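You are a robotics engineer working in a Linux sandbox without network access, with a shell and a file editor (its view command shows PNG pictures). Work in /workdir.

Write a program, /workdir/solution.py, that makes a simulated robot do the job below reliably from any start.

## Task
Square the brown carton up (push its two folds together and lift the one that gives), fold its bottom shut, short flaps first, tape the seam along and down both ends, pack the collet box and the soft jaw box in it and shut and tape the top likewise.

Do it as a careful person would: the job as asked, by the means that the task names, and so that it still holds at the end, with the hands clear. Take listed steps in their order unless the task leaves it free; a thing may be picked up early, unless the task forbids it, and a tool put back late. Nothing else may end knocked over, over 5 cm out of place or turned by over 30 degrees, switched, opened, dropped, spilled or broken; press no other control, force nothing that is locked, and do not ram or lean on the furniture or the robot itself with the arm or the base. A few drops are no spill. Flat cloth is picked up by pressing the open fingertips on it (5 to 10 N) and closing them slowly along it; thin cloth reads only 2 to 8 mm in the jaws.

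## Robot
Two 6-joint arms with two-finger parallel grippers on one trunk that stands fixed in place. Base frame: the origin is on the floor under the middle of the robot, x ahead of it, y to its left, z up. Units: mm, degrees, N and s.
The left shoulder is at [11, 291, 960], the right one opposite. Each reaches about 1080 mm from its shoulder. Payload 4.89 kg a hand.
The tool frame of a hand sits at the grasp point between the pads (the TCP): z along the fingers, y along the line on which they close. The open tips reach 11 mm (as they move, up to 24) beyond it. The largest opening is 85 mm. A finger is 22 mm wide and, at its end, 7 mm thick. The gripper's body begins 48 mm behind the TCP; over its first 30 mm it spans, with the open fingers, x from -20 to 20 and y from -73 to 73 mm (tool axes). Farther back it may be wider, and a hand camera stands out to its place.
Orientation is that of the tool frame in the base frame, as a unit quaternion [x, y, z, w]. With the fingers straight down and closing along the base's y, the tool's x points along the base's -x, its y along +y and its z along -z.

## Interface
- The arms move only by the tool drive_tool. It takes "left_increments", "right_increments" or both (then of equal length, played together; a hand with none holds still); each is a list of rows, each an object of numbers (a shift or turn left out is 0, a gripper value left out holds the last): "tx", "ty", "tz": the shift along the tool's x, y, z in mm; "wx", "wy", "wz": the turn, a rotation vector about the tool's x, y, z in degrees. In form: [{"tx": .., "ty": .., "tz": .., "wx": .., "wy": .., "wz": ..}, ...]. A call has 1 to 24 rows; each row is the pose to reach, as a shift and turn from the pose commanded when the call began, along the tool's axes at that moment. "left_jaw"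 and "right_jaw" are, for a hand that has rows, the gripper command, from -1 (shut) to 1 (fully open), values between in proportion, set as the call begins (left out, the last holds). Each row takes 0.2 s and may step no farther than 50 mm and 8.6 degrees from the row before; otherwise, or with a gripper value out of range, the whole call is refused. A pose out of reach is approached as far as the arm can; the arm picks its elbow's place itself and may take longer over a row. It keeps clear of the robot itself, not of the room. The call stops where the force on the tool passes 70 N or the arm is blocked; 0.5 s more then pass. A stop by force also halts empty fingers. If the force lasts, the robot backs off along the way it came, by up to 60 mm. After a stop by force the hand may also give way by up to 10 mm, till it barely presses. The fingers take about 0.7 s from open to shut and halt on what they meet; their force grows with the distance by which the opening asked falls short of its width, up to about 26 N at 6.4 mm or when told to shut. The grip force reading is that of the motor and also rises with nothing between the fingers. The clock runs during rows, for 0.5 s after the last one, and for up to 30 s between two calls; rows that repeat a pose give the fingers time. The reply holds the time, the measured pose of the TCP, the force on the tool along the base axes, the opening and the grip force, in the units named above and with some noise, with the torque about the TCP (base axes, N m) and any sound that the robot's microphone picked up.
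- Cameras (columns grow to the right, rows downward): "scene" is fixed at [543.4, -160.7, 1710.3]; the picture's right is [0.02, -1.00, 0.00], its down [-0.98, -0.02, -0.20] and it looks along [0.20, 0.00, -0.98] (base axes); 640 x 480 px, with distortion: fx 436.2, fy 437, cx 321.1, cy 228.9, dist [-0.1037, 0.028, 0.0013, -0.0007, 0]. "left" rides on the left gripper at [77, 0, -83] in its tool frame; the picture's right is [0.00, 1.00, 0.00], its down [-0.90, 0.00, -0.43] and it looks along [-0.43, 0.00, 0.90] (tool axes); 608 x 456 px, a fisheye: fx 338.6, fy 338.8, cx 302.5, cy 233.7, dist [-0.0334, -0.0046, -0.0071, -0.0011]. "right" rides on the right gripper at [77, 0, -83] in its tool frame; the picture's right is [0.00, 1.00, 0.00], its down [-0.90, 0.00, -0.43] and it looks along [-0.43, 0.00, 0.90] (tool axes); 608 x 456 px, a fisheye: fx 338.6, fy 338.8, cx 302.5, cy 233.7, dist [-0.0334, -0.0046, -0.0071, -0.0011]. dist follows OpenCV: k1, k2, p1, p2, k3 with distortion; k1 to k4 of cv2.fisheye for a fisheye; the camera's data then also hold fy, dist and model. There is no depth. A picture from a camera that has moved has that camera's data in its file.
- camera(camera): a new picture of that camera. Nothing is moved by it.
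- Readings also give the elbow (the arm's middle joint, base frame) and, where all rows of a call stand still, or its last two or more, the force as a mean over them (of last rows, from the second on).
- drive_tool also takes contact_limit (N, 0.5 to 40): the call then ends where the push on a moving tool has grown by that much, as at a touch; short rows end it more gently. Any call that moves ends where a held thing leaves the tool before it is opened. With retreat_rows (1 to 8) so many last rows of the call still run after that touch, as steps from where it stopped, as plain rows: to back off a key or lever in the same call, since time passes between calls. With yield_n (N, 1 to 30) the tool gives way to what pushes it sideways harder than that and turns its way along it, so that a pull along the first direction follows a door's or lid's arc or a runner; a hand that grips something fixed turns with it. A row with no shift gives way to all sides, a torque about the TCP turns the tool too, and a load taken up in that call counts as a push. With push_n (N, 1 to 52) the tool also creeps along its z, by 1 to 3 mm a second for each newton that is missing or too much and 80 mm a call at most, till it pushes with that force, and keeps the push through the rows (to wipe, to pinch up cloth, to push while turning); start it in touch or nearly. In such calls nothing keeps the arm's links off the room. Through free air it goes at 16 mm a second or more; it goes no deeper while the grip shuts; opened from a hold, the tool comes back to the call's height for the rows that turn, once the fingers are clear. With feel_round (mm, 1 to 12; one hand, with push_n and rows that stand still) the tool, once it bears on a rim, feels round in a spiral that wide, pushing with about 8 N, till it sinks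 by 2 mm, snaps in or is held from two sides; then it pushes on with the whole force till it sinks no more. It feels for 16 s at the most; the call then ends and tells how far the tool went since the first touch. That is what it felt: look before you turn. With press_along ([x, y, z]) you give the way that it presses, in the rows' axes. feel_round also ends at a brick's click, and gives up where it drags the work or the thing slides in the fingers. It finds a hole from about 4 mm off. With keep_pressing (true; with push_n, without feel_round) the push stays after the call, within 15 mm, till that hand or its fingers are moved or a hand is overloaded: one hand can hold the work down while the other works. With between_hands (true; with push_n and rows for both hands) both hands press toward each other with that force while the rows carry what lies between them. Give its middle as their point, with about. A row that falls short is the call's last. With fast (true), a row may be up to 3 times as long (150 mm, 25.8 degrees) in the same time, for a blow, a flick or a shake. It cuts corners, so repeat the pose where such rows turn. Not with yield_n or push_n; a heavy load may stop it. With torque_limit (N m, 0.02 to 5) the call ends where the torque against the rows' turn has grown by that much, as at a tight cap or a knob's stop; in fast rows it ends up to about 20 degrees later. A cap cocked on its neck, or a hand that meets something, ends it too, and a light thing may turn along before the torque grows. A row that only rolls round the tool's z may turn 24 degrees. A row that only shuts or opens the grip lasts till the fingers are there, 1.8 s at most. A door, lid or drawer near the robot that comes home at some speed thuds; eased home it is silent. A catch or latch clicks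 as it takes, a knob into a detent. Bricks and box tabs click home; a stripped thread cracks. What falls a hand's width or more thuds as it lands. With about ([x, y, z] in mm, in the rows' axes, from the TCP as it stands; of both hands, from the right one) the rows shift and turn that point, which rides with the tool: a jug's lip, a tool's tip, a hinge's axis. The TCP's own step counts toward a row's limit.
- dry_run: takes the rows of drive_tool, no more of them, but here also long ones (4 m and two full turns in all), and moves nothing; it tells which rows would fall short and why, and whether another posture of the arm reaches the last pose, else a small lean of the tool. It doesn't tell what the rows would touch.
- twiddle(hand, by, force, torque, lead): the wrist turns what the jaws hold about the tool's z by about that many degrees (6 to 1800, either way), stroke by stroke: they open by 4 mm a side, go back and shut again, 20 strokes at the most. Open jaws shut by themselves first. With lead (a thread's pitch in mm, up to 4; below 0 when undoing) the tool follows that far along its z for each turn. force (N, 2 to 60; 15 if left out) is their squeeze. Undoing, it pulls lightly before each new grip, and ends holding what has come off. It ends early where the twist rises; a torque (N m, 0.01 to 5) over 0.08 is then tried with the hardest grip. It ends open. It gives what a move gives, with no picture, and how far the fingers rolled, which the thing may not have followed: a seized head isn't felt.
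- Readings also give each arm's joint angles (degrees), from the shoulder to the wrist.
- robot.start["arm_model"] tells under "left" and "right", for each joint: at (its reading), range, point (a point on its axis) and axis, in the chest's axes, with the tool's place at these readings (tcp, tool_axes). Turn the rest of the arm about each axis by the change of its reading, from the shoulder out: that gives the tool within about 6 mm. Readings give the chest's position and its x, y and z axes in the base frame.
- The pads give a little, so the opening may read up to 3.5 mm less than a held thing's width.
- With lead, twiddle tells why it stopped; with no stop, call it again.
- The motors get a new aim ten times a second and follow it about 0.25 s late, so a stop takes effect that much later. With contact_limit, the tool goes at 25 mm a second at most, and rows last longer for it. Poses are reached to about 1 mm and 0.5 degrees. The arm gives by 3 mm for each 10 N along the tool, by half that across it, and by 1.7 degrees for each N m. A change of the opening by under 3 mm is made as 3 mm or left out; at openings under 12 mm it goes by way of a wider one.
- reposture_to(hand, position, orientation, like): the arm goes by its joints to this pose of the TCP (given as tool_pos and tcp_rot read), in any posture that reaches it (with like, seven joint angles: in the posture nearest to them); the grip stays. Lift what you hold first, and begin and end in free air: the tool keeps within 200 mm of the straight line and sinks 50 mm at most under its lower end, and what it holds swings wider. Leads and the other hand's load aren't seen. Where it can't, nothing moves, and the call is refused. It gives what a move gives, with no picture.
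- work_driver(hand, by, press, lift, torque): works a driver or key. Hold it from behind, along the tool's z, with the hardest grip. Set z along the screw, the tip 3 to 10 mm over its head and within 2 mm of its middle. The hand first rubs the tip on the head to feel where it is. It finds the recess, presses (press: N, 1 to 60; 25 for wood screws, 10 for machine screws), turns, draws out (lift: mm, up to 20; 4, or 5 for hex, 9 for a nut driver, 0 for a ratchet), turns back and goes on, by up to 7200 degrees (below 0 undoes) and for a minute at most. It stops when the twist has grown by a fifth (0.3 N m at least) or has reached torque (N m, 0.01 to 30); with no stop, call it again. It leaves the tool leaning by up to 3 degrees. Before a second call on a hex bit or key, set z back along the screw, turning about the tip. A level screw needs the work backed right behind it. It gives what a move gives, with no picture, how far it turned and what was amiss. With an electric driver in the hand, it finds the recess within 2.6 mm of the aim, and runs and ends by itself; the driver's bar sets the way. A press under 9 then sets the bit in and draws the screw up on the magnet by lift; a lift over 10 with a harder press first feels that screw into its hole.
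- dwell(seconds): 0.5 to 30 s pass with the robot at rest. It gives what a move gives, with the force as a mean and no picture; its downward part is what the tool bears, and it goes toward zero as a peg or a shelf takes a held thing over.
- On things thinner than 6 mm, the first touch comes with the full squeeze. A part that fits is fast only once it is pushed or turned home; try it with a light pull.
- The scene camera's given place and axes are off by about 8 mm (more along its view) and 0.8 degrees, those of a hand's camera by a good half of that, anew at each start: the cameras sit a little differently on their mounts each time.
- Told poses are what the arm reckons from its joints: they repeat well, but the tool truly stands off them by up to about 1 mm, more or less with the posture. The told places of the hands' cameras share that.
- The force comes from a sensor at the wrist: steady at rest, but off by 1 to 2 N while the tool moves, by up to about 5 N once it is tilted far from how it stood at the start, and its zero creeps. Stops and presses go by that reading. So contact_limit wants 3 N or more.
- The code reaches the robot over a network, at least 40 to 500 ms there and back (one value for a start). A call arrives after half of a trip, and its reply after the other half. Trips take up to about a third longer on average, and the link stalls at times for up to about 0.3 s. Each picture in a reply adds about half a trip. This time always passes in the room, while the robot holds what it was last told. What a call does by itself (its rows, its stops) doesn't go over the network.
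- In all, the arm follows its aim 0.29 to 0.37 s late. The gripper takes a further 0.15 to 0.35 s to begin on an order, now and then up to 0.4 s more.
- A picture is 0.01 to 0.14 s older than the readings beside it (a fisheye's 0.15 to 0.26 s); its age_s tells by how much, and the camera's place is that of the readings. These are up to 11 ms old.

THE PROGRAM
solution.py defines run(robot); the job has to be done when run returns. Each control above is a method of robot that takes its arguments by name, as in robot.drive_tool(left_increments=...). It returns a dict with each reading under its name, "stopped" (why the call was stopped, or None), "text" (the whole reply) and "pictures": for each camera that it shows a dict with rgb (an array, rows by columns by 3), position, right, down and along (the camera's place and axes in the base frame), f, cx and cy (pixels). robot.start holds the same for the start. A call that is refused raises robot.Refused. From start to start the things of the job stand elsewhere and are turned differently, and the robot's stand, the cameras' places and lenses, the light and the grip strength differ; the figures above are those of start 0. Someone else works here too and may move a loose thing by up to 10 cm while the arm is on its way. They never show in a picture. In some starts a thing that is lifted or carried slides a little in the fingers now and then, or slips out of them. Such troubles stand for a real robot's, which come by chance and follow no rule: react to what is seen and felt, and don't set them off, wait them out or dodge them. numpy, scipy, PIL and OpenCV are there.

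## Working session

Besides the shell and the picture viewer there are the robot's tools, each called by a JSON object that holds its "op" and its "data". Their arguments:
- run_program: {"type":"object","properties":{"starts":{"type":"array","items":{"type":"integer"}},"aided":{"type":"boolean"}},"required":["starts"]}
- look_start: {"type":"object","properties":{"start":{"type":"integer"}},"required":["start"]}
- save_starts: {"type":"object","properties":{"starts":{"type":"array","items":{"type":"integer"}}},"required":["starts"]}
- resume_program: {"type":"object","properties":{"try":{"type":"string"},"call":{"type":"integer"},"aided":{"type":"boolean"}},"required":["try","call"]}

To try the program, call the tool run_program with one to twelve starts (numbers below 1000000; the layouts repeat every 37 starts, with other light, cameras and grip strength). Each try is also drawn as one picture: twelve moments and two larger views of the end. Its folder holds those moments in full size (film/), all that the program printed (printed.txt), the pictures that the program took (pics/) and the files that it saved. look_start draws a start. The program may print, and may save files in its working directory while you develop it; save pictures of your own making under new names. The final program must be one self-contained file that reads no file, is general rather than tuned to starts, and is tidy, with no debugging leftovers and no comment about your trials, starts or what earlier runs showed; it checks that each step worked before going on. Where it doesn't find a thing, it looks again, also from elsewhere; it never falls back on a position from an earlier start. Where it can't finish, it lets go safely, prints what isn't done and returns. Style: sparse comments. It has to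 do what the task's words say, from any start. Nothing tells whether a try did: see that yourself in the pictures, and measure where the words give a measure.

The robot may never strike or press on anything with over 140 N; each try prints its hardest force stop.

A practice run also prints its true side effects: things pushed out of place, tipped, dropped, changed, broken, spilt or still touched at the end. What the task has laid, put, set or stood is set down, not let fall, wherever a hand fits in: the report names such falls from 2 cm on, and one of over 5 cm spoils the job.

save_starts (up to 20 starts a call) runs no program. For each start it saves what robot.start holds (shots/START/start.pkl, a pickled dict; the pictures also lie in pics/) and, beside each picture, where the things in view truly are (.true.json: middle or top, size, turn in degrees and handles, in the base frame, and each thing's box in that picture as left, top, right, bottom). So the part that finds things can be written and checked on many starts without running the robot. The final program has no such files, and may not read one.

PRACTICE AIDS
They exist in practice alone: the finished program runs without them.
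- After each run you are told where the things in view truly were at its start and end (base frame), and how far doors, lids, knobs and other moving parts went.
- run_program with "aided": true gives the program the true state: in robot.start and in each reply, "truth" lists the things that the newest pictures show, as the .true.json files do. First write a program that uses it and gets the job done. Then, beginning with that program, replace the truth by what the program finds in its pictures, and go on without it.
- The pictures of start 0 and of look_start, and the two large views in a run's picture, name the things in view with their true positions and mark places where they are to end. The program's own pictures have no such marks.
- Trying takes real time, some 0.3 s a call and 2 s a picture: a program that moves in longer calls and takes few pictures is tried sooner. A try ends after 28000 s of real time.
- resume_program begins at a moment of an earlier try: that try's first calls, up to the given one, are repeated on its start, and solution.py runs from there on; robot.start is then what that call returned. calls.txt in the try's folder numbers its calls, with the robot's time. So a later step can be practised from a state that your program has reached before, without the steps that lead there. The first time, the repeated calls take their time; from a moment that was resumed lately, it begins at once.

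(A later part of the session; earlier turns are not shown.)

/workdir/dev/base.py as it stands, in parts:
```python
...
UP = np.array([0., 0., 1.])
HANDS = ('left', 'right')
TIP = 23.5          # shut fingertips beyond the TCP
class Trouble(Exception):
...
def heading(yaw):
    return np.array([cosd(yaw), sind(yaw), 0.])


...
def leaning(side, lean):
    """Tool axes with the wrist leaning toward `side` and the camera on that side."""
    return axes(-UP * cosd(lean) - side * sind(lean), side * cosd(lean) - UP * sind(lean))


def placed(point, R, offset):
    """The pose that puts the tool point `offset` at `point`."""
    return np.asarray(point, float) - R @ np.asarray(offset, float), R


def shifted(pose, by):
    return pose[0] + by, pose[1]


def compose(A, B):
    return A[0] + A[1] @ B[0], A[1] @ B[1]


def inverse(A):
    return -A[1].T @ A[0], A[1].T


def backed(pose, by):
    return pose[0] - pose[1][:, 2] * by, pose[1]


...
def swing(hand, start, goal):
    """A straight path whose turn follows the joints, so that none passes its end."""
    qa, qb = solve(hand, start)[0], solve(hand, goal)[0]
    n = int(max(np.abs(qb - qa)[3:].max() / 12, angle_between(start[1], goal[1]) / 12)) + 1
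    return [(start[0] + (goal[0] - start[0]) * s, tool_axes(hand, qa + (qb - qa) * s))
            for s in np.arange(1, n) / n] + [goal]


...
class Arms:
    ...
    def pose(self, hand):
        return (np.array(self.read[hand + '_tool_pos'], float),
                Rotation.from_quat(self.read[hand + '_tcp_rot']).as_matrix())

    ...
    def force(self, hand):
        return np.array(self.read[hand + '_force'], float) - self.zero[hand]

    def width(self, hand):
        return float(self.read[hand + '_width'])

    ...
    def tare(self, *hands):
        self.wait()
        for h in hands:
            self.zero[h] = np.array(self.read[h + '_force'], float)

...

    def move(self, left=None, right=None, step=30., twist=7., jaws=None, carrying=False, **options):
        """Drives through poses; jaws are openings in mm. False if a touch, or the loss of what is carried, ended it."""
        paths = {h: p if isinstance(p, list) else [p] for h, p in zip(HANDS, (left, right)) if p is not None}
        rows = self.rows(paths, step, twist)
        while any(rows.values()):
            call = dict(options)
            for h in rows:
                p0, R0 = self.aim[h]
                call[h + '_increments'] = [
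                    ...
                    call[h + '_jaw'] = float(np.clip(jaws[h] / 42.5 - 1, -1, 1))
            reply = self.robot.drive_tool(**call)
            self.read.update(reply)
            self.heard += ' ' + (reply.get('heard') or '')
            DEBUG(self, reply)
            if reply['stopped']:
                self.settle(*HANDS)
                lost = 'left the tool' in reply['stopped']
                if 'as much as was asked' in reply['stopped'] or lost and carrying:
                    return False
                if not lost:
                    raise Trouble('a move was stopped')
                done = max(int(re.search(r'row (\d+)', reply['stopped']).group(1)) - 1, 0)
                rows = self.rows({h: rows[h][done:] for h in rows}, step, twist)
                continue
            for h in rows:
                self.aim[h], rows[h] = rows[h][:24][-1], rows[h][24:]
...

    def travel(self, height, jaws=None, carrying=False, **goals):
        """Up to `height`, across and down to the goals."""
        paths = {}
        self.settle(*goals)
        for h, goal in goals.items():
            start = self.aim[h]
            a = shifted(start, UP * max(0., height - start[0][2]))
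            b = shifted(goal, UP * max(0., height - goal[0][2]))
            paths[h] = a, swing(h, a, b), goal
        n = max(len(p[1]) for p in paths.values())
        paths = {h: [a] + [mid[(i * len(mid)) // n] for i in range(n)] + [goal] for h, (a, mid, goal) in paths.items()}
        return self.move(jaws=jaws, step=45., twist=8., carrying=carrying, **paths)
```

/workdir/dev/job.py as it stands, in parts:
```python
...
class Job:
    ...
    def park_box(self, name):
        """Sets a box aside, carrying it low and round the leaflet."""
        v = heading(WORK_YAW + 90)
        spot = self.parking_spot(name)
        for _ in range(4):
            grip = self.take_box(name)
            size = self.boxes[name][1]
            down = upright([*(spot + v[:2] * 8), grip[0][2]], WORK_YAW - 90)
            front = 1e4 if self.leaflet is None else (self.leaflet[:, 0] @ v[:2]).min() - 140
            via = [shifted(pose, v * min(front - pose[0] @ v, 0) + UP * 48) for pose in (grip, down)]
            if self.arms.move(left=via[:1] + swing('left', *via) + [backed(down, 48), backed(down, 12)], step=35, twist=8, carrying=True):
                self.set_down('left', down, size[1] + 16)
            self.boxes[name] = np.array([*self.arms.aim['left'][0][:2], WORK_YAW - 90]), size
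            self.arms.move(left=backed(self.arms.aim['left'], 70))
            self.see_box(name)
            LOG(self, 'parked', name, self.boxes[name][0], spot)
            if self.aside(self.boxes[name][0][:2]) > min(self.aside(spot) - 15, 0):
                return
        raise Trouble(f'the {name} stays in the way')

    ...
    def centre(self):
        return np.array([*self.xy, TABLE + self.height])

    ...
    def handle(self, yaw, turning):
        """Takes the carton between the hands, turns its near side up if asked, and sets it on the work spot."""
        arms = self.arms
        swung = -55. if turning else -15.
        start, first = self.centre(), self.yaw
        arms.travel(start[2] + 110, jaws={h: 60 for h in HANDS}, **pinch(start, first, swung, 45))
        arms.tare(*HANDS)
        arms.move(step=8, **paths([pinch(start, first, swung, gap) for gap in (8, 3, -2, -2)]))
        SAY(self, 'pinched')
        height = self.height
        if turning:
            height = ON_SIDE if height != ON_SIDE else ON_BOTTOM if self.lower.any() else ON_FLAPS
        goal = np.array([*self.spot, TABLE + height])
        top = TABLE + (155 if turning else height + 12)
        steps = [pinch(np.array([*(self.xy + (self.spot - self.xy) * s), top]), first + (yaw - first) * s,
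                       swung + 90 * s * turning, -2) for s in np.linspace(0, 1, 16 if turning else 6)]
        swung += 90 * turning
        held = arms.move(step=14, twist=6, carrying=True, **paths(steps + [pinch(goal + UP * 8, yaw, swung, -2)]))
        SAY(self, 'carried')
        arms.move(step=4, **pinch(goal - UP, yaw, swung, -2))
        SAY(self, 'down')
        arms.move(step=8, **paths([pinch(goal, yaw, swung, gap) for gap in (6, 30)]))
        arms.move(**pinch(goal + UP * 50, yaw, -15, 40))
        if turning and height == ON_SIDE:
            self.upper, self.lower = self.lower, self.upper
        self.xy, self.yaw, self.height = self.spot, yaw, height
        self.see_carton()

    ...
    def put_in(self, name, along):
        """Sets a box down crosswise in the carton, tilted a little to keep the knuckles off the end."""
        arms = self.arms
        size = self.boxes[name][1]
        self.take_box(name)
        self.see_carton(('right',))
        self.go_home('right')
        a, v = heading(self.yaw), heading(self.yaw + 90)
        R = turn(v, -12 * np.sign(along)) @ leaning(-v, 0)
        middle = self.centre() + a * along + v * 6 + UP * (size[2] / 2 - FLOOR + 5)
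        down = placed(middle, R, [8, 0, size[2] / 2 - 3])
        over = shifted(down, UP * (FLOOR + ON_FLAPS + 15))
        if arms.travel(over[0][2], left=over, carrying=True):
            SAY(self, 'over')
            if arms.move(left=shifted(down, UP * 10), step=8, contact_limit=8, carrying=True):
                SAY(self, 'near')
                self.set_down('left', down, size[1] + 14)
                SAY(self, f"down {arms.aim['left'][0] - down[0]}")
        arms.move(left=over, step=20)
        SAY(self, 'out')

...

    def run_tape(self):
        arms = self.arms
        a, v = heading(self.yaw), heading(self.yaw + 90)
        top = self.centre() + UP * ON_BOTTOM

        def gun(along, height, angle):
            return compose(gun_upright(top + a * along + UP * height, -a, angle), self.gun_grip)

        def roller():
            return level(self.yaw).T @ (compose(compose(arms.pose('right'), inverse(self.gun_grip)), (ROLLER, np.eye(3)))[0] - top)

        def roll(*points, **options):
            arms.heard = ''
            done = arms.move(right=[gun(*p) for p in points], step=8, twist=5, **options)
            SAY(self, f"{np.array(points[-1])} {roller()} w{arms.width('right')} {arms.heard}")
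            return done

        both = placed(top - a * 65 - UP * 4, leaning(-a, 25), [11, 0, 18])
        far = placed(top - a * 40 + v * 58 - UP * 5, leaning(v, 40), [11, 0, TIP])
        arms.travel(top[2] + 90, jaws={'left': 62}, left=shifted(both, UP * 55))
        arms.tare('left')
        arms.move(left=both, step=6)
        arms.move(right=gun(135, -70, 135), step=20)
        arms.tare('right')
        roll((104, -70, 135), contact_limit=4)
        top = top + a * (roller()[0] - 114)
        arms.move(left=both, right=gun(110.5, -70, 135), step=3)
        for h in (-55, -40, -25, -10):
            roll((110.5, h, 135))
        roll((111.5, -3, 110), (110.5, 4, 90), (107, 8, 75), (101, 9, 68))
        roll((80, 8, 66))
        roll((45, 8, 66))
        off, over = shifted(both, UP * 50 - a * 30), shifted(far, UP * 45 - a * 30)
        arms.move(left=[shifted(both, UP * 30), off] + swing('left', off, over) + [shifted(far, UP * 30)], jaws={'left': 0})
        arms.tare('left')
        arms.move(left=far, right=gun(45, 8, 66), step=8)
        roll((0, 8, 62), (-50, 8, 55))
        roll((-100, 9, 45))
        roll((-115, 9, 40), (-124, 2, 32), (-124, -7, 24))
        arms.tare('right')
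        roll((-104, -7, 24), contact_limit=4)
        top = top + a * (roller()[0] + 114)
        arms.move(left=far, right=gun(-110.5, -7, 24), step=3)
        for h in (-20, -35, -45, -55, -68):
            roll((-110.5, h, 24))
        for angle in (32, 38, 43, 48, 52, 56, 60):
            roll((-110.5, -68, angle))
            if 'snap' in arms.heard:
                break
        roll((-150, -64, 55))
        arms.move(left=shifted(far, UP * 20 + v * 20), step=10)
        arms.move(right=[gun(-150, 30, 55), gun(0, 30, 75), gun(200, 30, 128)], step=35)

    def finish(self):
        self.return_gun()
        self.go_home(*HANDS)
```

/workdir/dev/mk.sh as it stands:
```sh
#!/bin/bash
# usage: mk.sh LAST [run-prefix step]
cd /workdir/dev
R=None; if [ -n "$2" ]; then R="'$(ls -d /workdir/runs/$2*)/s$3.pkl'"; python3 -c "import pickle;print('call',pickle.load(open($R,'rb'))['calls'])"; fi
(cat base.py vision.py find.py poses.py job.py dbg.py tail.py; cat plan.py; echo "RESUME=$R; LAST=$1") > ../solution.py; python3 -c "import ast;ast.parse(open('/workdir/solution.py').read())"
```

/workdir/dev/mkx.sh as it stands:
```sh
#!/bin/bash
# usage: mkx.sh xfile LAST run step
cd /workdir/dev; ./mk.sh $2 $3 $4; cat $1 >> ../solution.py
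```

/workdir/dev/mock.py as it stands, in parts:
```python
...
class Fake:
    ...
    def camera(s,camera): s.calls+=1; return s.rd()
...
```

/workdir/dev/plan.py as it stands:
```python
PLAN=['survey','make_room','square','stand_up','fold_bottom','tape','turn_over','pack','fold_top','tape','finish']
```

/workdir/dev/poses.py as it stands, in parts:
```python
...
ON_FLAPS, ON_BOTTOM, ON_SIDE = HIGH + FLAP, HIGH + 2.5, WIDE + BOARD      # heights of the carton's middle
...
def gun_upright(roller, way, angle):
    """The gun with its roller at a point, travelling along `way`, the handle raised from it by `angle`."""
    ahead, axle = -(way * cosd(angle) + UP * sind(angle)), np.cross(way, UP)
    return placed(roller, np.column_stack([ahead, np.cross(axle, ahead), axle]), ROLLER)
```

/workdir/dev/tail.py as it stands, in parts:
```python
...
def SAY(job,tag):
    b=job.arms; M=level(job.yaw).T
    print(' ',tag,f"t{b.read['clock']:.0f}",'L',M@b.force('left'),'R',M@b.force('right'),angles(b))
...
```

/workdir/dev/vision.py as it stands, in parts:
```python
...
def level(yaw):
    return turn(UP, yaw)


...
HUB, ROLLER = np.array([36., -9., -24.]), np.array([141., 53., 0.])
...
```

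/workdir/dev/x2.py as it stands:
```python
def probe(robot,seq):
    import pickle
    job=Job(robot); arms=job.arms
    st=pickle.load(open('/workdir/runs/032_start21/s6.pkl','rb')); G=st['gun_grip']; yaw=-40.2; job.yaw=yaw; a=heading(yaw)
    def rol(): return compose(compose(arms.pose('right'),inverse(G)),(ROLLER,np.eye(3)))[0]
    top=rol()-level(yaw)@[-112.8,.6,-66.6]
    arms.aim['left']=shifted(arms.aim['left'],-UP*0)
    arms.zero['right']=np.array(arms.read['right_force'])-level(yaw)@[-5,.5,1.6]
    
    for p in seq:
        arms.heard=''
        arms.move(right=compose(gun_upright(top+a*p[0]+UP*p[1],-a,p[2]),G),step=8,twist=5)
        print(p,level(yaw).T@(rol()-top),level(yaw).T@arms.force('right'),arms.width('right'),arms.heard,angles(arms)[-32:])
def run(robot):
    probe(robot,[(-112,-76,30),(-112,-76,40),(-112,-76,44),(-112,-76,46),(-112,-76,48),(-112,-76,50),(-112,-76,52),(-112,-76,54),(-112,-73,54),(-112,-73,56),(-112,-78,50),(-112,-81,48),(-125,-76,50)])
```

{"op": "resume_program", "data": {"try": "032_start21", "call": 207, "aided": true}}

```text
start 21: the program ran to its end; ended at 454 s after 13 calls; force stops 0; side effects: spares carton back bottom is still touched; carton gun is still touched; picture: runs/035_start21/film.png
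truly, at the start (base frame, mm): brown carton middle [736.0, -145.0, 742.0], turned -18.0 degrees; collet box middle [632.0, 62.0, 758.0], turned 97.0 degrees; brown carton inside top [723.0, -188.0, 813.0], turned -18.0 degrees; soft jaw box middle [789.0, 63.0, 760.0], turned 143.0 degrees; brown carton left top flap middle [733.0, -58.0, 748.0], turned to 0.0 degrees (shut 90.0, open 0.0); brown carton left bottom flap middle [683.0, -215.0, 748.0], turned to 0.0 degrees (shut 90.0, open 0.0); brown carton front top flap middle [763.0, -63.0, 742.0], turned to 0.0 degrees (shut 90.0, open 0.0); brown carton front bottom flap middle [710.0, -228.0, 742.0], turned to 0.0 degrees (shut 90.0, open 0.0); brown carton left wall middle [708.0, -136.0, 748.0], turned to 2.0 degrees (shut 90.0, open 0.0); leaflet middle [1026.0, 110.0, 873.0], turned -34.0 degrees; brown carton back bottom flap middle [843.0, -270.0, 751.0], turned to 0.0 degrees (shut 90.0, open 0.0); brown carton back top flap middle [896.0, -106.0, 751.0], turned to 0.0 degrees (shut 90.0, open 0.0); brown carton back wall middle [870.0, -188.0, 751.0], turned to 178.0 degrees (shut 90.0, open 0.0)
truly, at the end (base frame, mm): brown carton middle [646.0, -115.0, 862.0], turned -35.0 degrees; collet box middle [623.0, 247.0, 758.0], turned -135.0 degrees; brown carton inside top [687.0, -56.0, 906.0], turned -35.0 degrees; soft jaw box middle [740.0, 321.0, 760.0], turned -135.0 degrees; brown carton back bottom flap middle [713.0, -30.0, 912.0], turned to 90.3 degrees (shut 90.0, open 0.0); red tape gun middle [544.0, 61.0, 976.0], turned -41.0 degrees; brown carton left bottom flap middle [634.0, -21.0, 908.0], turned to 91.0 degrees (shut 90.0, open 0.0); brown carton back wall middle [733.0,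 0.0, 861.0], turned to 92.5 degrees (shut 90.0, open 0.0); brown carton front bottom flap middle [666.0, -85.0, 912.0], turned to 90.3 degrees (shut 90.0, open 0.0); brown carton left wall middle [606.0, 1.0, 861.0], turned to 87.5 degrees (shut 90.0, open 0.0); brown carton right bottom flap middle [744.0, -94.0, 908.0], turned to 90.0 degrees (shut 90.0, open 0.0); brown carton back top flap middle [733.0, -1.0, 775.0], turned to 0.7 degrees (shut 90.0, open 0.0); brown carton right wall middle [773.0, -116.0, 862.0], turned to 87.5 degrees (shut 90.0, open 0.0); brown carton left top flap middle [606.0, 1.0, 779.0], turned to 0.0 degrees (shut 90.0, open 0.0); brown carton front top flap middle [646.0, -114.0, 775.0], turned to 0.5 degrees (shut 90.0, open 0.0); brown carton right top flap middle [773.0, -116.0, 779.0], turned to -0.0 degrees (shut 90.0, open 0.0)
truly, parts that move: brown carton left top flap turns from 90 (shut) to 0 (open) degrees: 0 at the start, 0 to 0 on the way, 0 at the end; brown carton left bottom flap turns from 90 (shut) to 0 (open) degrees: 0 at the start, 0 to 91.1 on the way, 91 at the end; brown carton front top flap turns from 90 (shut) to 0 (open) degrees: 0 at the start, 0 to 0.5 on the way, 0.5 at the end; brown carton front bottom flap turns from 90 (shut) to 0 (open) degrees: 0 at the start, 0 to 90.3 on the way, 90.3 at the end; brown carton left wall turns from 90 (shut) to 0 (open) degrees: 2 at the start, 2 to 87.5 on the way, 87.5 at the end; brown carton back bottom flap turns from 90 (shut) to 0 (open) degrees: 0 at the start, 0 to 90.3 on the way, 90.3 at the end; brown carton back top flap turns from 90 (shut) to 0 (open) degrees: 0 at the start, 0 to 0.8 on the way, 0.7 at the end; brown carton back wall turns from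 90 (shut) to 0 (open) degrees: 178 at the start, 92.5 to 178 on the way, 92.5 at the end
(-112, -76, 30) [-112.7    0.   -77.2] [-5.6 -0.3  0.7] 22.1   90 c=[634, -108, 861] y=-38 t=90
(-112, -76, 40) [-112.5   -0.2  -77.4] [-3.5 -0.1  0.8] 22.4   90 c=[634, -108, 861] y=-38 t=90
(-112, -76, 44) [-112.1    0.3  -76.9] [-3.7  0.   0. ] 22.4   90 c=[634, -108, 861] y=-38 t=90
(-112, -76, 46) [-113.9    1.2  -76.3] [-6.9  0.2  1.3] 22.4   90 c=[634, -108, 861] y=-38 t=90
(-112, -76, 48) [-115.2    0.5  -75.2] [-10.6  -0.4   2.4] 22.4   90 c=[635, -109, 861] y=-38 t=90
(-112, -76, 50) [-116.4    1.1  -74.7] [-12.8  -0.2   5.7] 22.4   90 c=[637, -110, 861] y=-37 t=90
(-112, -76, 52) [-116.3    0.6  -74.3] [-12.3  -0.6   6. ] 22.4   90 c=[641, -112, 861] y=-36 t=90
(-112, -76, 54) [-116.5    0.8  -73.9] [-14.   -0.5   7.5] 22.4   90 c=[644, -114, 861] y=-35 t=90
(-112, -73, 54) [-116.     0.8  -72.2] [-11.5   0.3   5. ] 22.4   90 c=[645, -114, 861] y=-35 t=90
(-112, -73, 56) [-116.4    1.6  -70.8] [-13.3  -0.6   6.6] 22.4   90 c=[646, -115, 861] y=-35 t=90
(-112, -78, 50) [-111.     0.5  -77.6] [-2.5  0.6  1.5] 22.4   90 c=[646, -115, 861] y=-35 t=90
(-112, -81, 48) [-109.2    1.   -80.8] [-0.4  0.5  0.5] 22.4   90 c=[646, -115, 862] y=-35 t=90
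(-125, -76, 50) [-122.4    0.2  -76.1] [ 0.4  0.3 -0.6] 22.4   90 c=[646, -115, 862] y=-35 t=90
```

```bash
cd /workdir/dev; python3 - <<'E'
s=open('x2.py').read()
s=s[:s.index('def run(')]+'''def run(robot):
    probe(robot,[(-111,-50,24),(-111,-30,24),(-111,-10,24),(-117,-10,24),(-117,-46,30),(-115,-46,44),(-115,-46,48),(-115,-46,51),(-115,-46,54),(-115,-46,57),(-115,-46,60),(-140,-46,55),(-160,-46,55),(-180,-46,55),(-190,-46,55),(-200,-46,55),(-210,-46,55),(-220,-46,55)])
    robot.camera(camera='left')
'''
open('x2.py','w').write(s)
E
./mkx.sh x2.py 7 032 6
```

```text
call 228
```

{"op": "resume_program", "data": {"try": "032_start21", "call": 207, "aided": true}}

```text
start 21: the program ran to its end; ended at 463 s after 19 calls; force stops 0; side effects: spares carton back bottom is still touched; carton gun is still touched; picture: runs/036_start21/film.png
truly, at the start (base frame, mm): brown carton middle [736.0, -145.0, 742.0], turned -18.0 degrees; collet box middle [632.0, 62.0, 758.0], turned 97.0 degrees; brown carton inside top [723.0, -188.0, 813.0], turned -18.0 degrees; soft jaw box middle [789.0, 63.0, 760.0], turned 143.0 degrees; brown carton left top flap middle [733.0, -58.0, 748.0], turned to 0.0 degrees (shut 90.0, open 0.0); brown carton left bottom flap middle [683.0, -215.0, 748.0], turned to 0.0 degrees (shut 90.0, open 0.0); brown carton front top flap middle [763.0, -63.0, 742.0], turned to 0.0 degrees (shut 90.0, open 0.0); brown carton front bottom flap middle [710.0, -228.0, 742.0], turned to 0.0 degrees (shut 90.0, open 0.0); brown carton left wall middle [708.0, -136.0, 748.0], turned to 2.0 degrees (shut 90.0, open 0.0); leaflet middle [1026.0, 110.0, 873.0], turned -34.0 degrees; brown carton back bottom flap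 middle [843.0, -270.0, 751.0], turned to 0.0 degrees (shut 90.0, open 0.0); brown carton back top flap middle [896.0, -106.0, 751.0], turned to 0.0 degrees (shut 90.0, open 0.0); brown carton back wall middle [870.0, -188.0, 751.0], turned to 178.0 degrees (shut 90.0, open 0.0)
truly, at the end (base frame, mm): brown carton middle [634.0, -108.0, 861.0], turned -38.0 degrees; collet box middle [623.0, 247.0, 758.0], turned -135.0 degrees; brown carton inside top [678.0, -52.0, 906.0], turned -38.0 degrees; soft jaw box middle [740.0, 321.0, 760.0], turned -135.0 degrees; brown carton back bottom flap middle [705.0, -27.0, 912.0], turned to 90.3 degrees (shut 90.0, open 0.0); red tape gun middle [481.0, 114.0, 1009.0], turned -41.0 degrees; brown carton left bottom flap middle [628.0, -14.0, 908.0], turned to 91.0 degrees (shut 90.0, open 0.0); brown carton back wall middle [727.0, 1.0, 861.0], turned to 92.6 degrees (shut 90.0, open 0.0); brown carton front bottom flap middle [656.0, -80.0, 912.0], turned to 90.2 degrees (shut 90.0, open 0.0); brown carton left wall middle [600.0, 9.0, 861.0], turned to 87.4 degrees (shut 90.0, open 0.0); brown carton right bottom flap middle [734.0, -93.0, 908.0], turned to 90.0 degrees (shut 90.0, open 0.0); brown carton back top flap middle [727.0, 1.0, 775.0], turned to 0.8 degrees (shut 90.0, open 0.0); brown carton right wall middle [761.0, -116.0, 861.0], turned to 87.4 degrees (shut 90.0, open 0.0); brown carton left top flap middle [600.0, 9.0, 779.0], turned to 0.0 degrees (shut 90.0, open 0.0); brown carton front top flap middle [634.0, -108.0, 775.0], turned to 0.4 degrees (shut 90.0, open 0.0); brown carton right top flap middle [761.0, -116.0, 779.0], turned to -0.0 degrees (shut 90.0, open 0.0)
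truly, parts that move: brown carton left top flap turns from 90 (shut) to 0 (open) degrees: 0 at the start, 0 to 0 on the way, 0 at the end; brown carton left bottom flap turns from 90 (shut) to 0 (open) degrees: 0 at the start, 0 to 91.1 on the way, 91 at the end; brown carton front top flap turns from 90 (shut) to 0 (open) degrees: 0 at the start, 0 to 0.4 on the way, 0.4 at the end; brown carton front bottom flap turns from 90 (shut) to 0 (open) degrees: 0 at the start, 0 to 90.3 on the way, 90.2 at the end; brown carton left wall turns from 90 (shut) to 0 (open) degrees: 2 at the start, 2 to 87.4 on the way, 87.4 at the end; brown carton back bottom flap turns from 90 (shut) to 0 (open) degrees: 0 at the start, 0 to 90.3 on the way, 90.3 at the end; brown carton back top flap turns from 90 (shut) to 0 (open) degrees: 0 at the start, 0 to 0.8 on the way, 0.8 at the end; brown carton back wall turns from 90 (shut) to 0 (open) degrees: 178 at the start, 92.6 to 178 on the way, 92.6 at the end
(-111, -50, 24) [-112.1   -0.1  -53.1] [-4.1  0.5 -1.1] 22.4   90 c=[634, -108, 861] y=-38 t=90
(-111, -30, 24) [-112.1   -0.2  -33.7] [-2.5  0.2 -1.6] 22.4   90 c=[634, -108, 861] y=-38 t=90
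(-111, -10, 24) [-112.    -0.5  -13.1] [-3.3  0.1 -1.7] 22.4   90 c=[634, -108, 861] y=-38 t=90
(-117, -10, 24) [-114.7   -0.9  -10.2] [ 0.3  0.5 -0.8] 22.4   90 c=[634, -108, 861] y=-38 t=90
(-117, -46, 30) [-115.1   -1.1  -45.8] [-0.7  0.2 -0.2] 22.4   90 c=[634, -108, 861] y=-38 t=90
(-115, -46, 44) [-112.8   -0.7  -45.9] [-0.2  0.2 -0.7] 22.1   90 c=[634, -108, 861] y=-38 t=90
(-115, -46, 48) [-112.8   -0.9  -45.7] [ 0.1  0.8 -0.4] 22.1   90 c=[634, -108, 861] y=-38 t=90
(-115, -46, 51) [-114.    -0.5  -45.8] [-0.9  0.6  0. ] 22.1   90 c=[634, -108, 861] y=-38 t=90
  MSG t 451.5 heard snap
(-115, -46, 54) [-114.8   -0.3  -46.8] [-2.5  0.3 -0.5] 22.1  snap 90 c=[634, -108, 861] y=-38 t=90
(-115, -46, 57) [-116.1   -0.2  -46.3] [-3.5  0.6  0.3] 22.1   90 c=[634, -108, 861] y=-38 t=90
(-115, -46, 60) [-117.5   -0.1  -46.5] [-3.7  1.2 -0.3] 22.1   90 c=[634, -108, 861] y=-38 t=90
(-140, -46, 55) [-137.4   -0.6  -46. ] [ 0.7  0.2 -0.2] 22.1   90 c=[634, -108, 861] y=-38 t=90
(-160, -46, 55) [-158.3   -0.4  -46.5] [0.4 0.5 0.1] 22.1   90 c=[634, -108, 861] y=-38 t=90
(-180, -46, 55) [-177.8   -0.4  -46.6] [0.7 0.4 0. ] 22.1   90 c=[634, -108, 861] y=-38 t=90
(-190, -46, 55) [-187.8   -0.6  -46.7] [ 0.9  0.6 -0.4] 22.1   90 c=[634, -108, 861] y=-38 t=90
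(-200, -46, 55) [-198.2   -0.2  -46.2] [0.8 0.7 0.4] 22.1   90 c=[634, -108, 861] y=-38 t=90
(-210, -46, 55) [-207.7   -0.2  -46.2] [ 1.   1.  -0.2] 22.1   90 c=[634, -108, 861] y=-38 t=90
(-220, -46, 55) [-218.5   -0.3  -46.4] [0.8 0.7 0.5] 22.1   90 c=[634, -108, 861] y=-38 t=90
```

```bash
cd /workdir/dev
python3 - <<'E'
s=open('base.py').read()
s=s.replace("carrying=False, **options","carrying=(), **options").replace("jaws=None, carrying=False, **goals","jaws=None, carrying=(), **goals")
s=s.replace("or lost and carrying:","or lost and any(h + ' hand' in reply['stopped'] for h in carrying):")
open('base.py','w').write(s)
s=open('job.py').read()
s=s.replace("backed(down, 12)], step=35, twist=8, carrying=True)","backed(down, 12)], step=35, twist=8, carrying=['left'])")
s=s.replace("step=14, twist=6, carrying=True","step=14, twist=6, carrying=HANDS")
s=s.replace("left=over, carrying=True","left=over, carrying=['left']").replace("contact_limit=8, carrying=True","contact_limit=8, carrying=['left']")
s=s.replace("carrying=True","carrying=['right']")
old=s[s.index("    def run_tape(self):"):s.index("    def finish(self):")]
new='''    def run_tape(self):
        """Rolls tape up the right end, along the seam and down the left end, and cuts it there."""
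        arms = self.arms
        a, v = heading(self.yaw), heading(self.yaw + 90)
        top = self.centre() + UP * ON_BOTTOM
        both = placed(top - a * 65 - UP * 4, leaning(-a, 25), [11, 0, 18])
        far = placed(top - a * 40 + v * 58 - UP * 5, leaning(v, 40), [11, 0, TIP])

        def gun(along, height, angle):
            return compose(gun_upright(top + a * along + UP * height, -a, angle), self.gun_grip)

        def roller():
            return level(self.yaw).T @ (compose(arms.pose('right'), compose(inverse(self.gun_grip), (ROLLER, np.eye(3))))[0] - top)

        def roll(*points, step=8):
            arms.heard = ''
            if not arms.move(right=[gun(*p) for p in points], step=step, twist=5, carrying=['right']):
                raise Trouble('the tape gun slipped out')
            SAY(self, f"{np.array(points[-1])} {roller()} w{arms.width('right')} {arms.heard}")

        def bear_on_end(side, height, angle, hold):
            """Feels for an end wall and presses the roller on it. Returns where to keep the roller."""
            arms.tare('right')
            if arms.move(right=gun(side * 102, height, angle), step=8, contact_limit=4):
                raise Trouble('the roller did not meet the end of the carton')
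            wall = roller()[0]
            for depth in (3.5, 4.7, 6):
                arms.move(left=hold, right=gun(wall - side * depth, height, angle), step=3)
                SAY(self, f'wall {wall:.1f} {depth}')
                if side * arms.force('right') @ a > 4:
                    break
            return wall, wall - side * depth

        arms.travel(top[2] + 90, jaws={'left': 62}, left=shifted(both, UP * 55))
        arms.tare('left')
        arms.move(left=both, step=6)
        roll((135, -60, 135), step=20)
        wall, x = bear_on_end(1, -60, 135, both)
        roll((x, -10, 135))
        roll((wall - 2.5, -3, 110), (wall - 3.5, 4, 90), (wall - 7, 8, 75), (wall - 13, 9, 68), (80, 8, 66), (45, 8, 66))

        off, over = shifted(both, UP * 50 - a * 30), shifted(far, UP * 45 - a * 30)
        arms.move(left=[shifted(both, UP * 30), off] + swing('left', off, over) + [shifted(far, UP * 30)], jaws={'left': 0})
        arms.tare('left')
        arms.move(left=far, right=gun(45, 8, 66), step=8)
        roll((0, 8, 62), (-50, 8, 55), (wall - 214, 8, 45))
        roll((wall - 229, 9, 40), (wall - 238, 2, 32), (wall - 238, -7, 24))
        wall, x = bear_on_end(-1, -7, 24, far)
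        roll((x, -56, 24))

        for angle, gap in ((56, .5), (60, -1), (63, -2)):
            roll((wall - gap, -45, 44), (wall - gap, -45, angle))
            if 'snap' in arms.heard:
                break
        arms.move(left=shifted(far, UP * 25), step=10)
        roll((-150, -45, 50), (-150, 45, 55), (0, 45, 75), (220, 45, 128), step=35)

'''
s=s.replace(old,new)
open('job.py','w').write(s)
E
./mk.sh 11 032 7
```

```text
call 279
```

{"op": "resume_program", "data": {"try": "032_start21", "call": 279, "aided": true}}

```text
start 21: the program ran to its end; ended at 888 s after 121 calls; force stops 0; side effects: none; picture: runs/037_start21/film.png
truly, at the start (base frame, mm): brown carton middle [736.0, -145.0, 742.0], turned -18.0 degrees; collet box middle [632.0, 62.0, 758.0], turned 97.0 degrees; brown carton inside top [723.0, -188.0, 813.0], turned -18.0 degrees; soft jaw box middle [789.0, 63.0, 760.0], turned 143.0 degrees; brown carton left top flap middle [733.0, -58.0, 748.0], turned to 0.0 degrees (shut 90.0, open 0.0); brown carton left bottom flap middle [683.0, -215.0, 748.0], turned to 0.0 degrees (shut 90.0, open 0.0); brown carton front top flap middle [763.0, -63.0, 742.0], turned to 0.0 degrees (shut 90.0, open 0.0); brown carton front bottom flap middle [710.0, -228.0, 742.0], turned to 0.0 degrees (shut 90.0, open 0.0); brown carton left wall middle [708.0, -136.0, 748.0], turned to 2.0 degrees (shut 90.0, open 0.0); leaflet middle [1026.0, 110.0, 873.0], turned -34.0 degrees; brown carton back bottom flap middle [843.0, -270.0, 751.0], turned to 0.0 degrees (shut 90.0, open 0.0); brown carton back top flap middle [896.0, -106.0, 751.0], turned to 0.0 degrees (shut 90.0, open 0.0); brown carton back wall middle [870.0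, -188.0, 751.0], turned to 178.0 degrees (shut 90.0, open 0.0)
truly, at the end (base frame, mm): brown carton middle [753.0, 29.0, 792.0], turned -43.0 degrees; collet box middle [680.0, 9.0, 765.0], turned 46.0 degrees; brown carton inside top [703.0, -23.0, 748.0], turned -43.0 degrees; soft jaw box middle [739.0, -45.0, 767.0], turned 46.0 degrees; brown carton right top flap middle [752.0, -71.0, 844.0], turned to 82.9 degrees (shut 90.0, open 0.0); brown carton left top flap middle [657.0, 22.0, 841.0], turned to 86.9 degrees (shut 90.0, open 0.0); brown carton left wall middle [631.0, 46.0, 792.0], turned to 88.5 degrees (shut 90.0, open 0.0); brown carton right wall middle [778.0, -94.0, 792.0], turned to 88.5 degrees (shut 90.0, open 0.0); brown carton back top flap middle [658.0, -76.0, 879.0], turned to 2.9 degrees (shut 90.0, open 0.0); brown carton front top flap middle [739.0, 14.0, 872.0], turned to 34.6 degrees (shut 90.0, open 0.0); brown carton back wall middle [656.0, -78.0, 792.0], turned to 91.5 degrees (shut 90.0, open 0.0); brown carton back bottom flap middle [681.0, -52.0, 742.0], turned to 90.0 degrees (shut 90.0, open 0.0); brown carton front bottom flap middle [728.0, 3.0, 742.0], turned to 90.0 degrees (shut 90.0, open 0.0); leaflet middle [1027.0, 114.0, 873.0], turned -35.0 degrees; red tape gun middle [1072.0, -390.0, 769.0], turned 29.0 degrees
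truly, parts that move: brown carton left top flap turns from 90 (shut) to 0 (open) degrees: 0 at the start, 0 to 118 on the way, 86.9 at the end; brown carton left bottom flap turns from 90 (shut) to 0 (open) degrees: 0 at the start, 0 to 91.1 on the way, 89.7 at the end; brown carton front top flap turns from 90 (shut) to 0 (open) degrees: 0 at the start, -44.1 to 62.5 on the way, 34.6 at the end; brown carton front bottom flap turns from 90 (shut) to 0 (open) degrees: 0 at the start, 0 to 90.3 on the way, 90 at the end; brown carton left wall turns from 90 (shut) to 0 (open) degrees: 2 at the start, 2 to 88.5 on the way, 88.5 at the end; brown carton back bottom flap turns from 90 (shut) to 0 (open) degrees: 0 at the start, 0 to 90.3 on the way, 90 at the end; brown carton back top flap turns from 90 (shut) to 0 (open) degrees: 0 at the start, -47 to 13.4 on the way, 2.9 at the end; brown carton back wall turns from 90 (shut) to 0 (open) degrees: 178 at the start, 91.5 to 178 on the way, 91.5 at the end
=90 ltf=87 lw=88 rbf=90 rtf=82 c=[736, 9, 792] y=-45 t=90
  pinched 3.7 t805 L [-0.6  1.2  2.6] R [-0.4  0.2  3.3] bbf=90 btf=3 fbf=90 ftf=33 lbf=90 ltf=90 lw=88 rbf=90 rtf=90 c=[736, 9, 792] y=-45 t=90
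  rolled t809 L [0.1 0.1 3.1] R [-0.7 -0.1  2.6] bbf=90 btf=3 fbf=90 ftf=62 lbf=90 ltf=91 lw=88 rbf=90 rtf=91 c=[736, 9, 792] y=-45 t=90
  held t818 L [ 0.1 -0.3  3.8] R [-1.1 -0.4  0.4] bbf=90 btf=3 fbf=90 ftf=62 lbf=90 ltf=89 lw=88 rbf=90 rtf=87 c=[736, 9, 792] y=-45 t=90
  tucked t823 L [-1.1 -0.2  0.9] R [-0.8 -0.4  0.2] bbf=90 btf=3 fbf=90 ftf=35 lbf=90 ltf=88 lw=88 rbf=90 rtf=82 c=[736, 9, 792] y=-45 t=90
carton t829 [685.7 -44.6 -45.3  91.6   4.9  75.9  33.5  81.8] 165 0.04 | true [687.  -43.5] bbf=90 btf=3 fbf=90 ftf=35 lbf=90 ltf=88 lw=88 rbf=90 rtf=82 c=[736, 9, 792] y=-45 t=90
  bent False t836 L [-0.   3.   1.7] R [ 0.  -3.8  3.1] bbf=90 btf=11 fbf=90 ftf=36 lbf=90 ltf=87 lw=88 rbf=90 rtf=83 c=[745, 20, 792] y=-44 t=90
  off t838 L [-1.2  0.1  1.1] R [ 0.1 -1.7  2.7] bbf=90 btf=3 fbf=90 ftf=34 lbf=90 ltf=87 lw=88 rbf=90 rtf=83 c=[745, 20, 792] y=-44 t=90
carton t841 [695.4 -34.4 -44.6  91.7   4.9  76.9  33.4  82.5] 182 0.02 | true [696.5 -33.5] bbf=90 btf=3 fbf=90 ftf=34 lbf=90 ltf=87 lw=88 rbf=90 rtf=83 c=[745, 20, 792] y=-44 t=90
  pinched 3.7 t852 L [-1.4  0.9  1.4] R [-0.1 -0.5  2.8] bbf=90 btf=3 fbf=90 ftf=34 lbf=90 ltf=91 lw=88 rbf=90 rtf=91 c=[745, 20, 792] y=-44 t=90
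  rolled t855 L [1.1 2.  2.2] R [-0.6 -1.1  3. ] bbf=90 btf=3 fbf=90 ftf=62 lbf=90 ltf=91 lw=88 rbf=90 rtf=91 c=[745, 20, 792] y=-44 t=90
  held t864 L [-0.3  1.8  2.3] R [-0.1 -0.3 -0.1] bbf=90 btf=3 fbf=90 ftf=62 lbf=90 ltf=89 lw=88 rbf=90 rtf=87 c=[744, 20, 792] y=-44 t=90
  tucked t870 L [-0.9 -0.4  1.1] R [-0.3 -0.1 -0.2] bbf=90 btf=3 fbf=90 ftf=35 lbf=90 ltf=87 lw=88 rbf=90 rtf=83 c=[744, 19, 792] y=-44 t=90
carton t876 [694.9 -35.  -44.3  91.4   5.   77.8  33.5  83.2] 177 0.04 | true [696.  -33.5] bbf=90 btf=3 fbf=90 ftf=35 lbf=90 ltf=87 lw=88 rbf=90 rtf=83 c=[744, 19, 792] y=-44 t=90
  bent False t883 L [-0.8  1.5  2.1] R [-0.2 -3.3  3.6] bbf=90 btf=13 fbf=90 ftf=36 lbf=90 ltf=87 lw=88 rbf=90 rtf=83 c=[753, 29, 792] y=-43 t=90
  off t884 L [-0.9 -0.1  1.3] R [ 0.3 -0.8  3.1] bbf=90 btf=3 fbf=90 ftf=35 lbf=90 ltf=87 lw=88 rbf=90 rtf=83 c=[753, 29, 792] y=-43 t=90
carton t888 [703.6 -25.6 -43.9  91.3   5.   78.9  33.5  84.2] 183 0.05 | true [704.5 -24. ] bbf=90 btf=3 fbf=90 ftf=35 lbf=90 ltf=87 lw=88 rbf=90 rtf=83 c=[753, 29, 792] y=-43 t=90
TROUBLE the long flaps jam
```

```bash
cd /workdir; ls; ls dev; wc -l dev/*.py
```

```text
dev
pics
runs
shots
solution.py
start0
tmp
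base.py
body.py
cam.py
dbg.py
e1.py
e10.py
e11.py
e12.py
e13.py
e14.py
e15.py
e16.py
e17.py
e18.py
e19.py
e2.py
e20.py
e21.py
e3.py
e4.py
e5.py
e6.py
e7.py
e8.py
e9.py
ex.py
find.py
job.py
kin.py
lib0.py
mk.sh
mkx.sh
mock.py
off.py
plan.py
poses.py
sheet.py
t.py
tail.py
tools.py
vision.py
x1.py
x2.py
x3.py
   242 dev/base.py
    15 dev/body.py
    26 dev/cam.py
    22 dev/dbg.py
    20 dev/e1.py
    12 dev/e10.py
    21 dev/e11.py
    23 dev/e12.py
    20 dev/e13.py
    16 dev/e14.py
    21 dev/e15.py
    31 dev/e16.py
    26 dev/e17.py
    22 dev/e18.py
    12 dev/e19.py
    22 dev/e2.py
    10 dev/e20.py
    26 dev/e21.py
    11 dev/e3.py
    26 dev/e4.py
    21 dev/e5.py
    22 dev/e6.py
    18 dev/e7.py
    24 dev/e8.py
    21 dev/e9.py
    44 dev/ex.py
    95 dev/find.py
   611 dev/job.py
    28 dev/kin.py
    69 dev/lib0.py
    88 dev/mock.py
     7 dev/off.py
     1 dev/plan.py
    63 dev/poses.py
    14 dev/sheet.py
    18 dev/t.py
    30 dev/tail.py
    20 dev/tools.py
   233 dev/vision.py
    12 dev/x1.py
    16 dev/x2.py
    22 dev/x3.py
  2101 total
```

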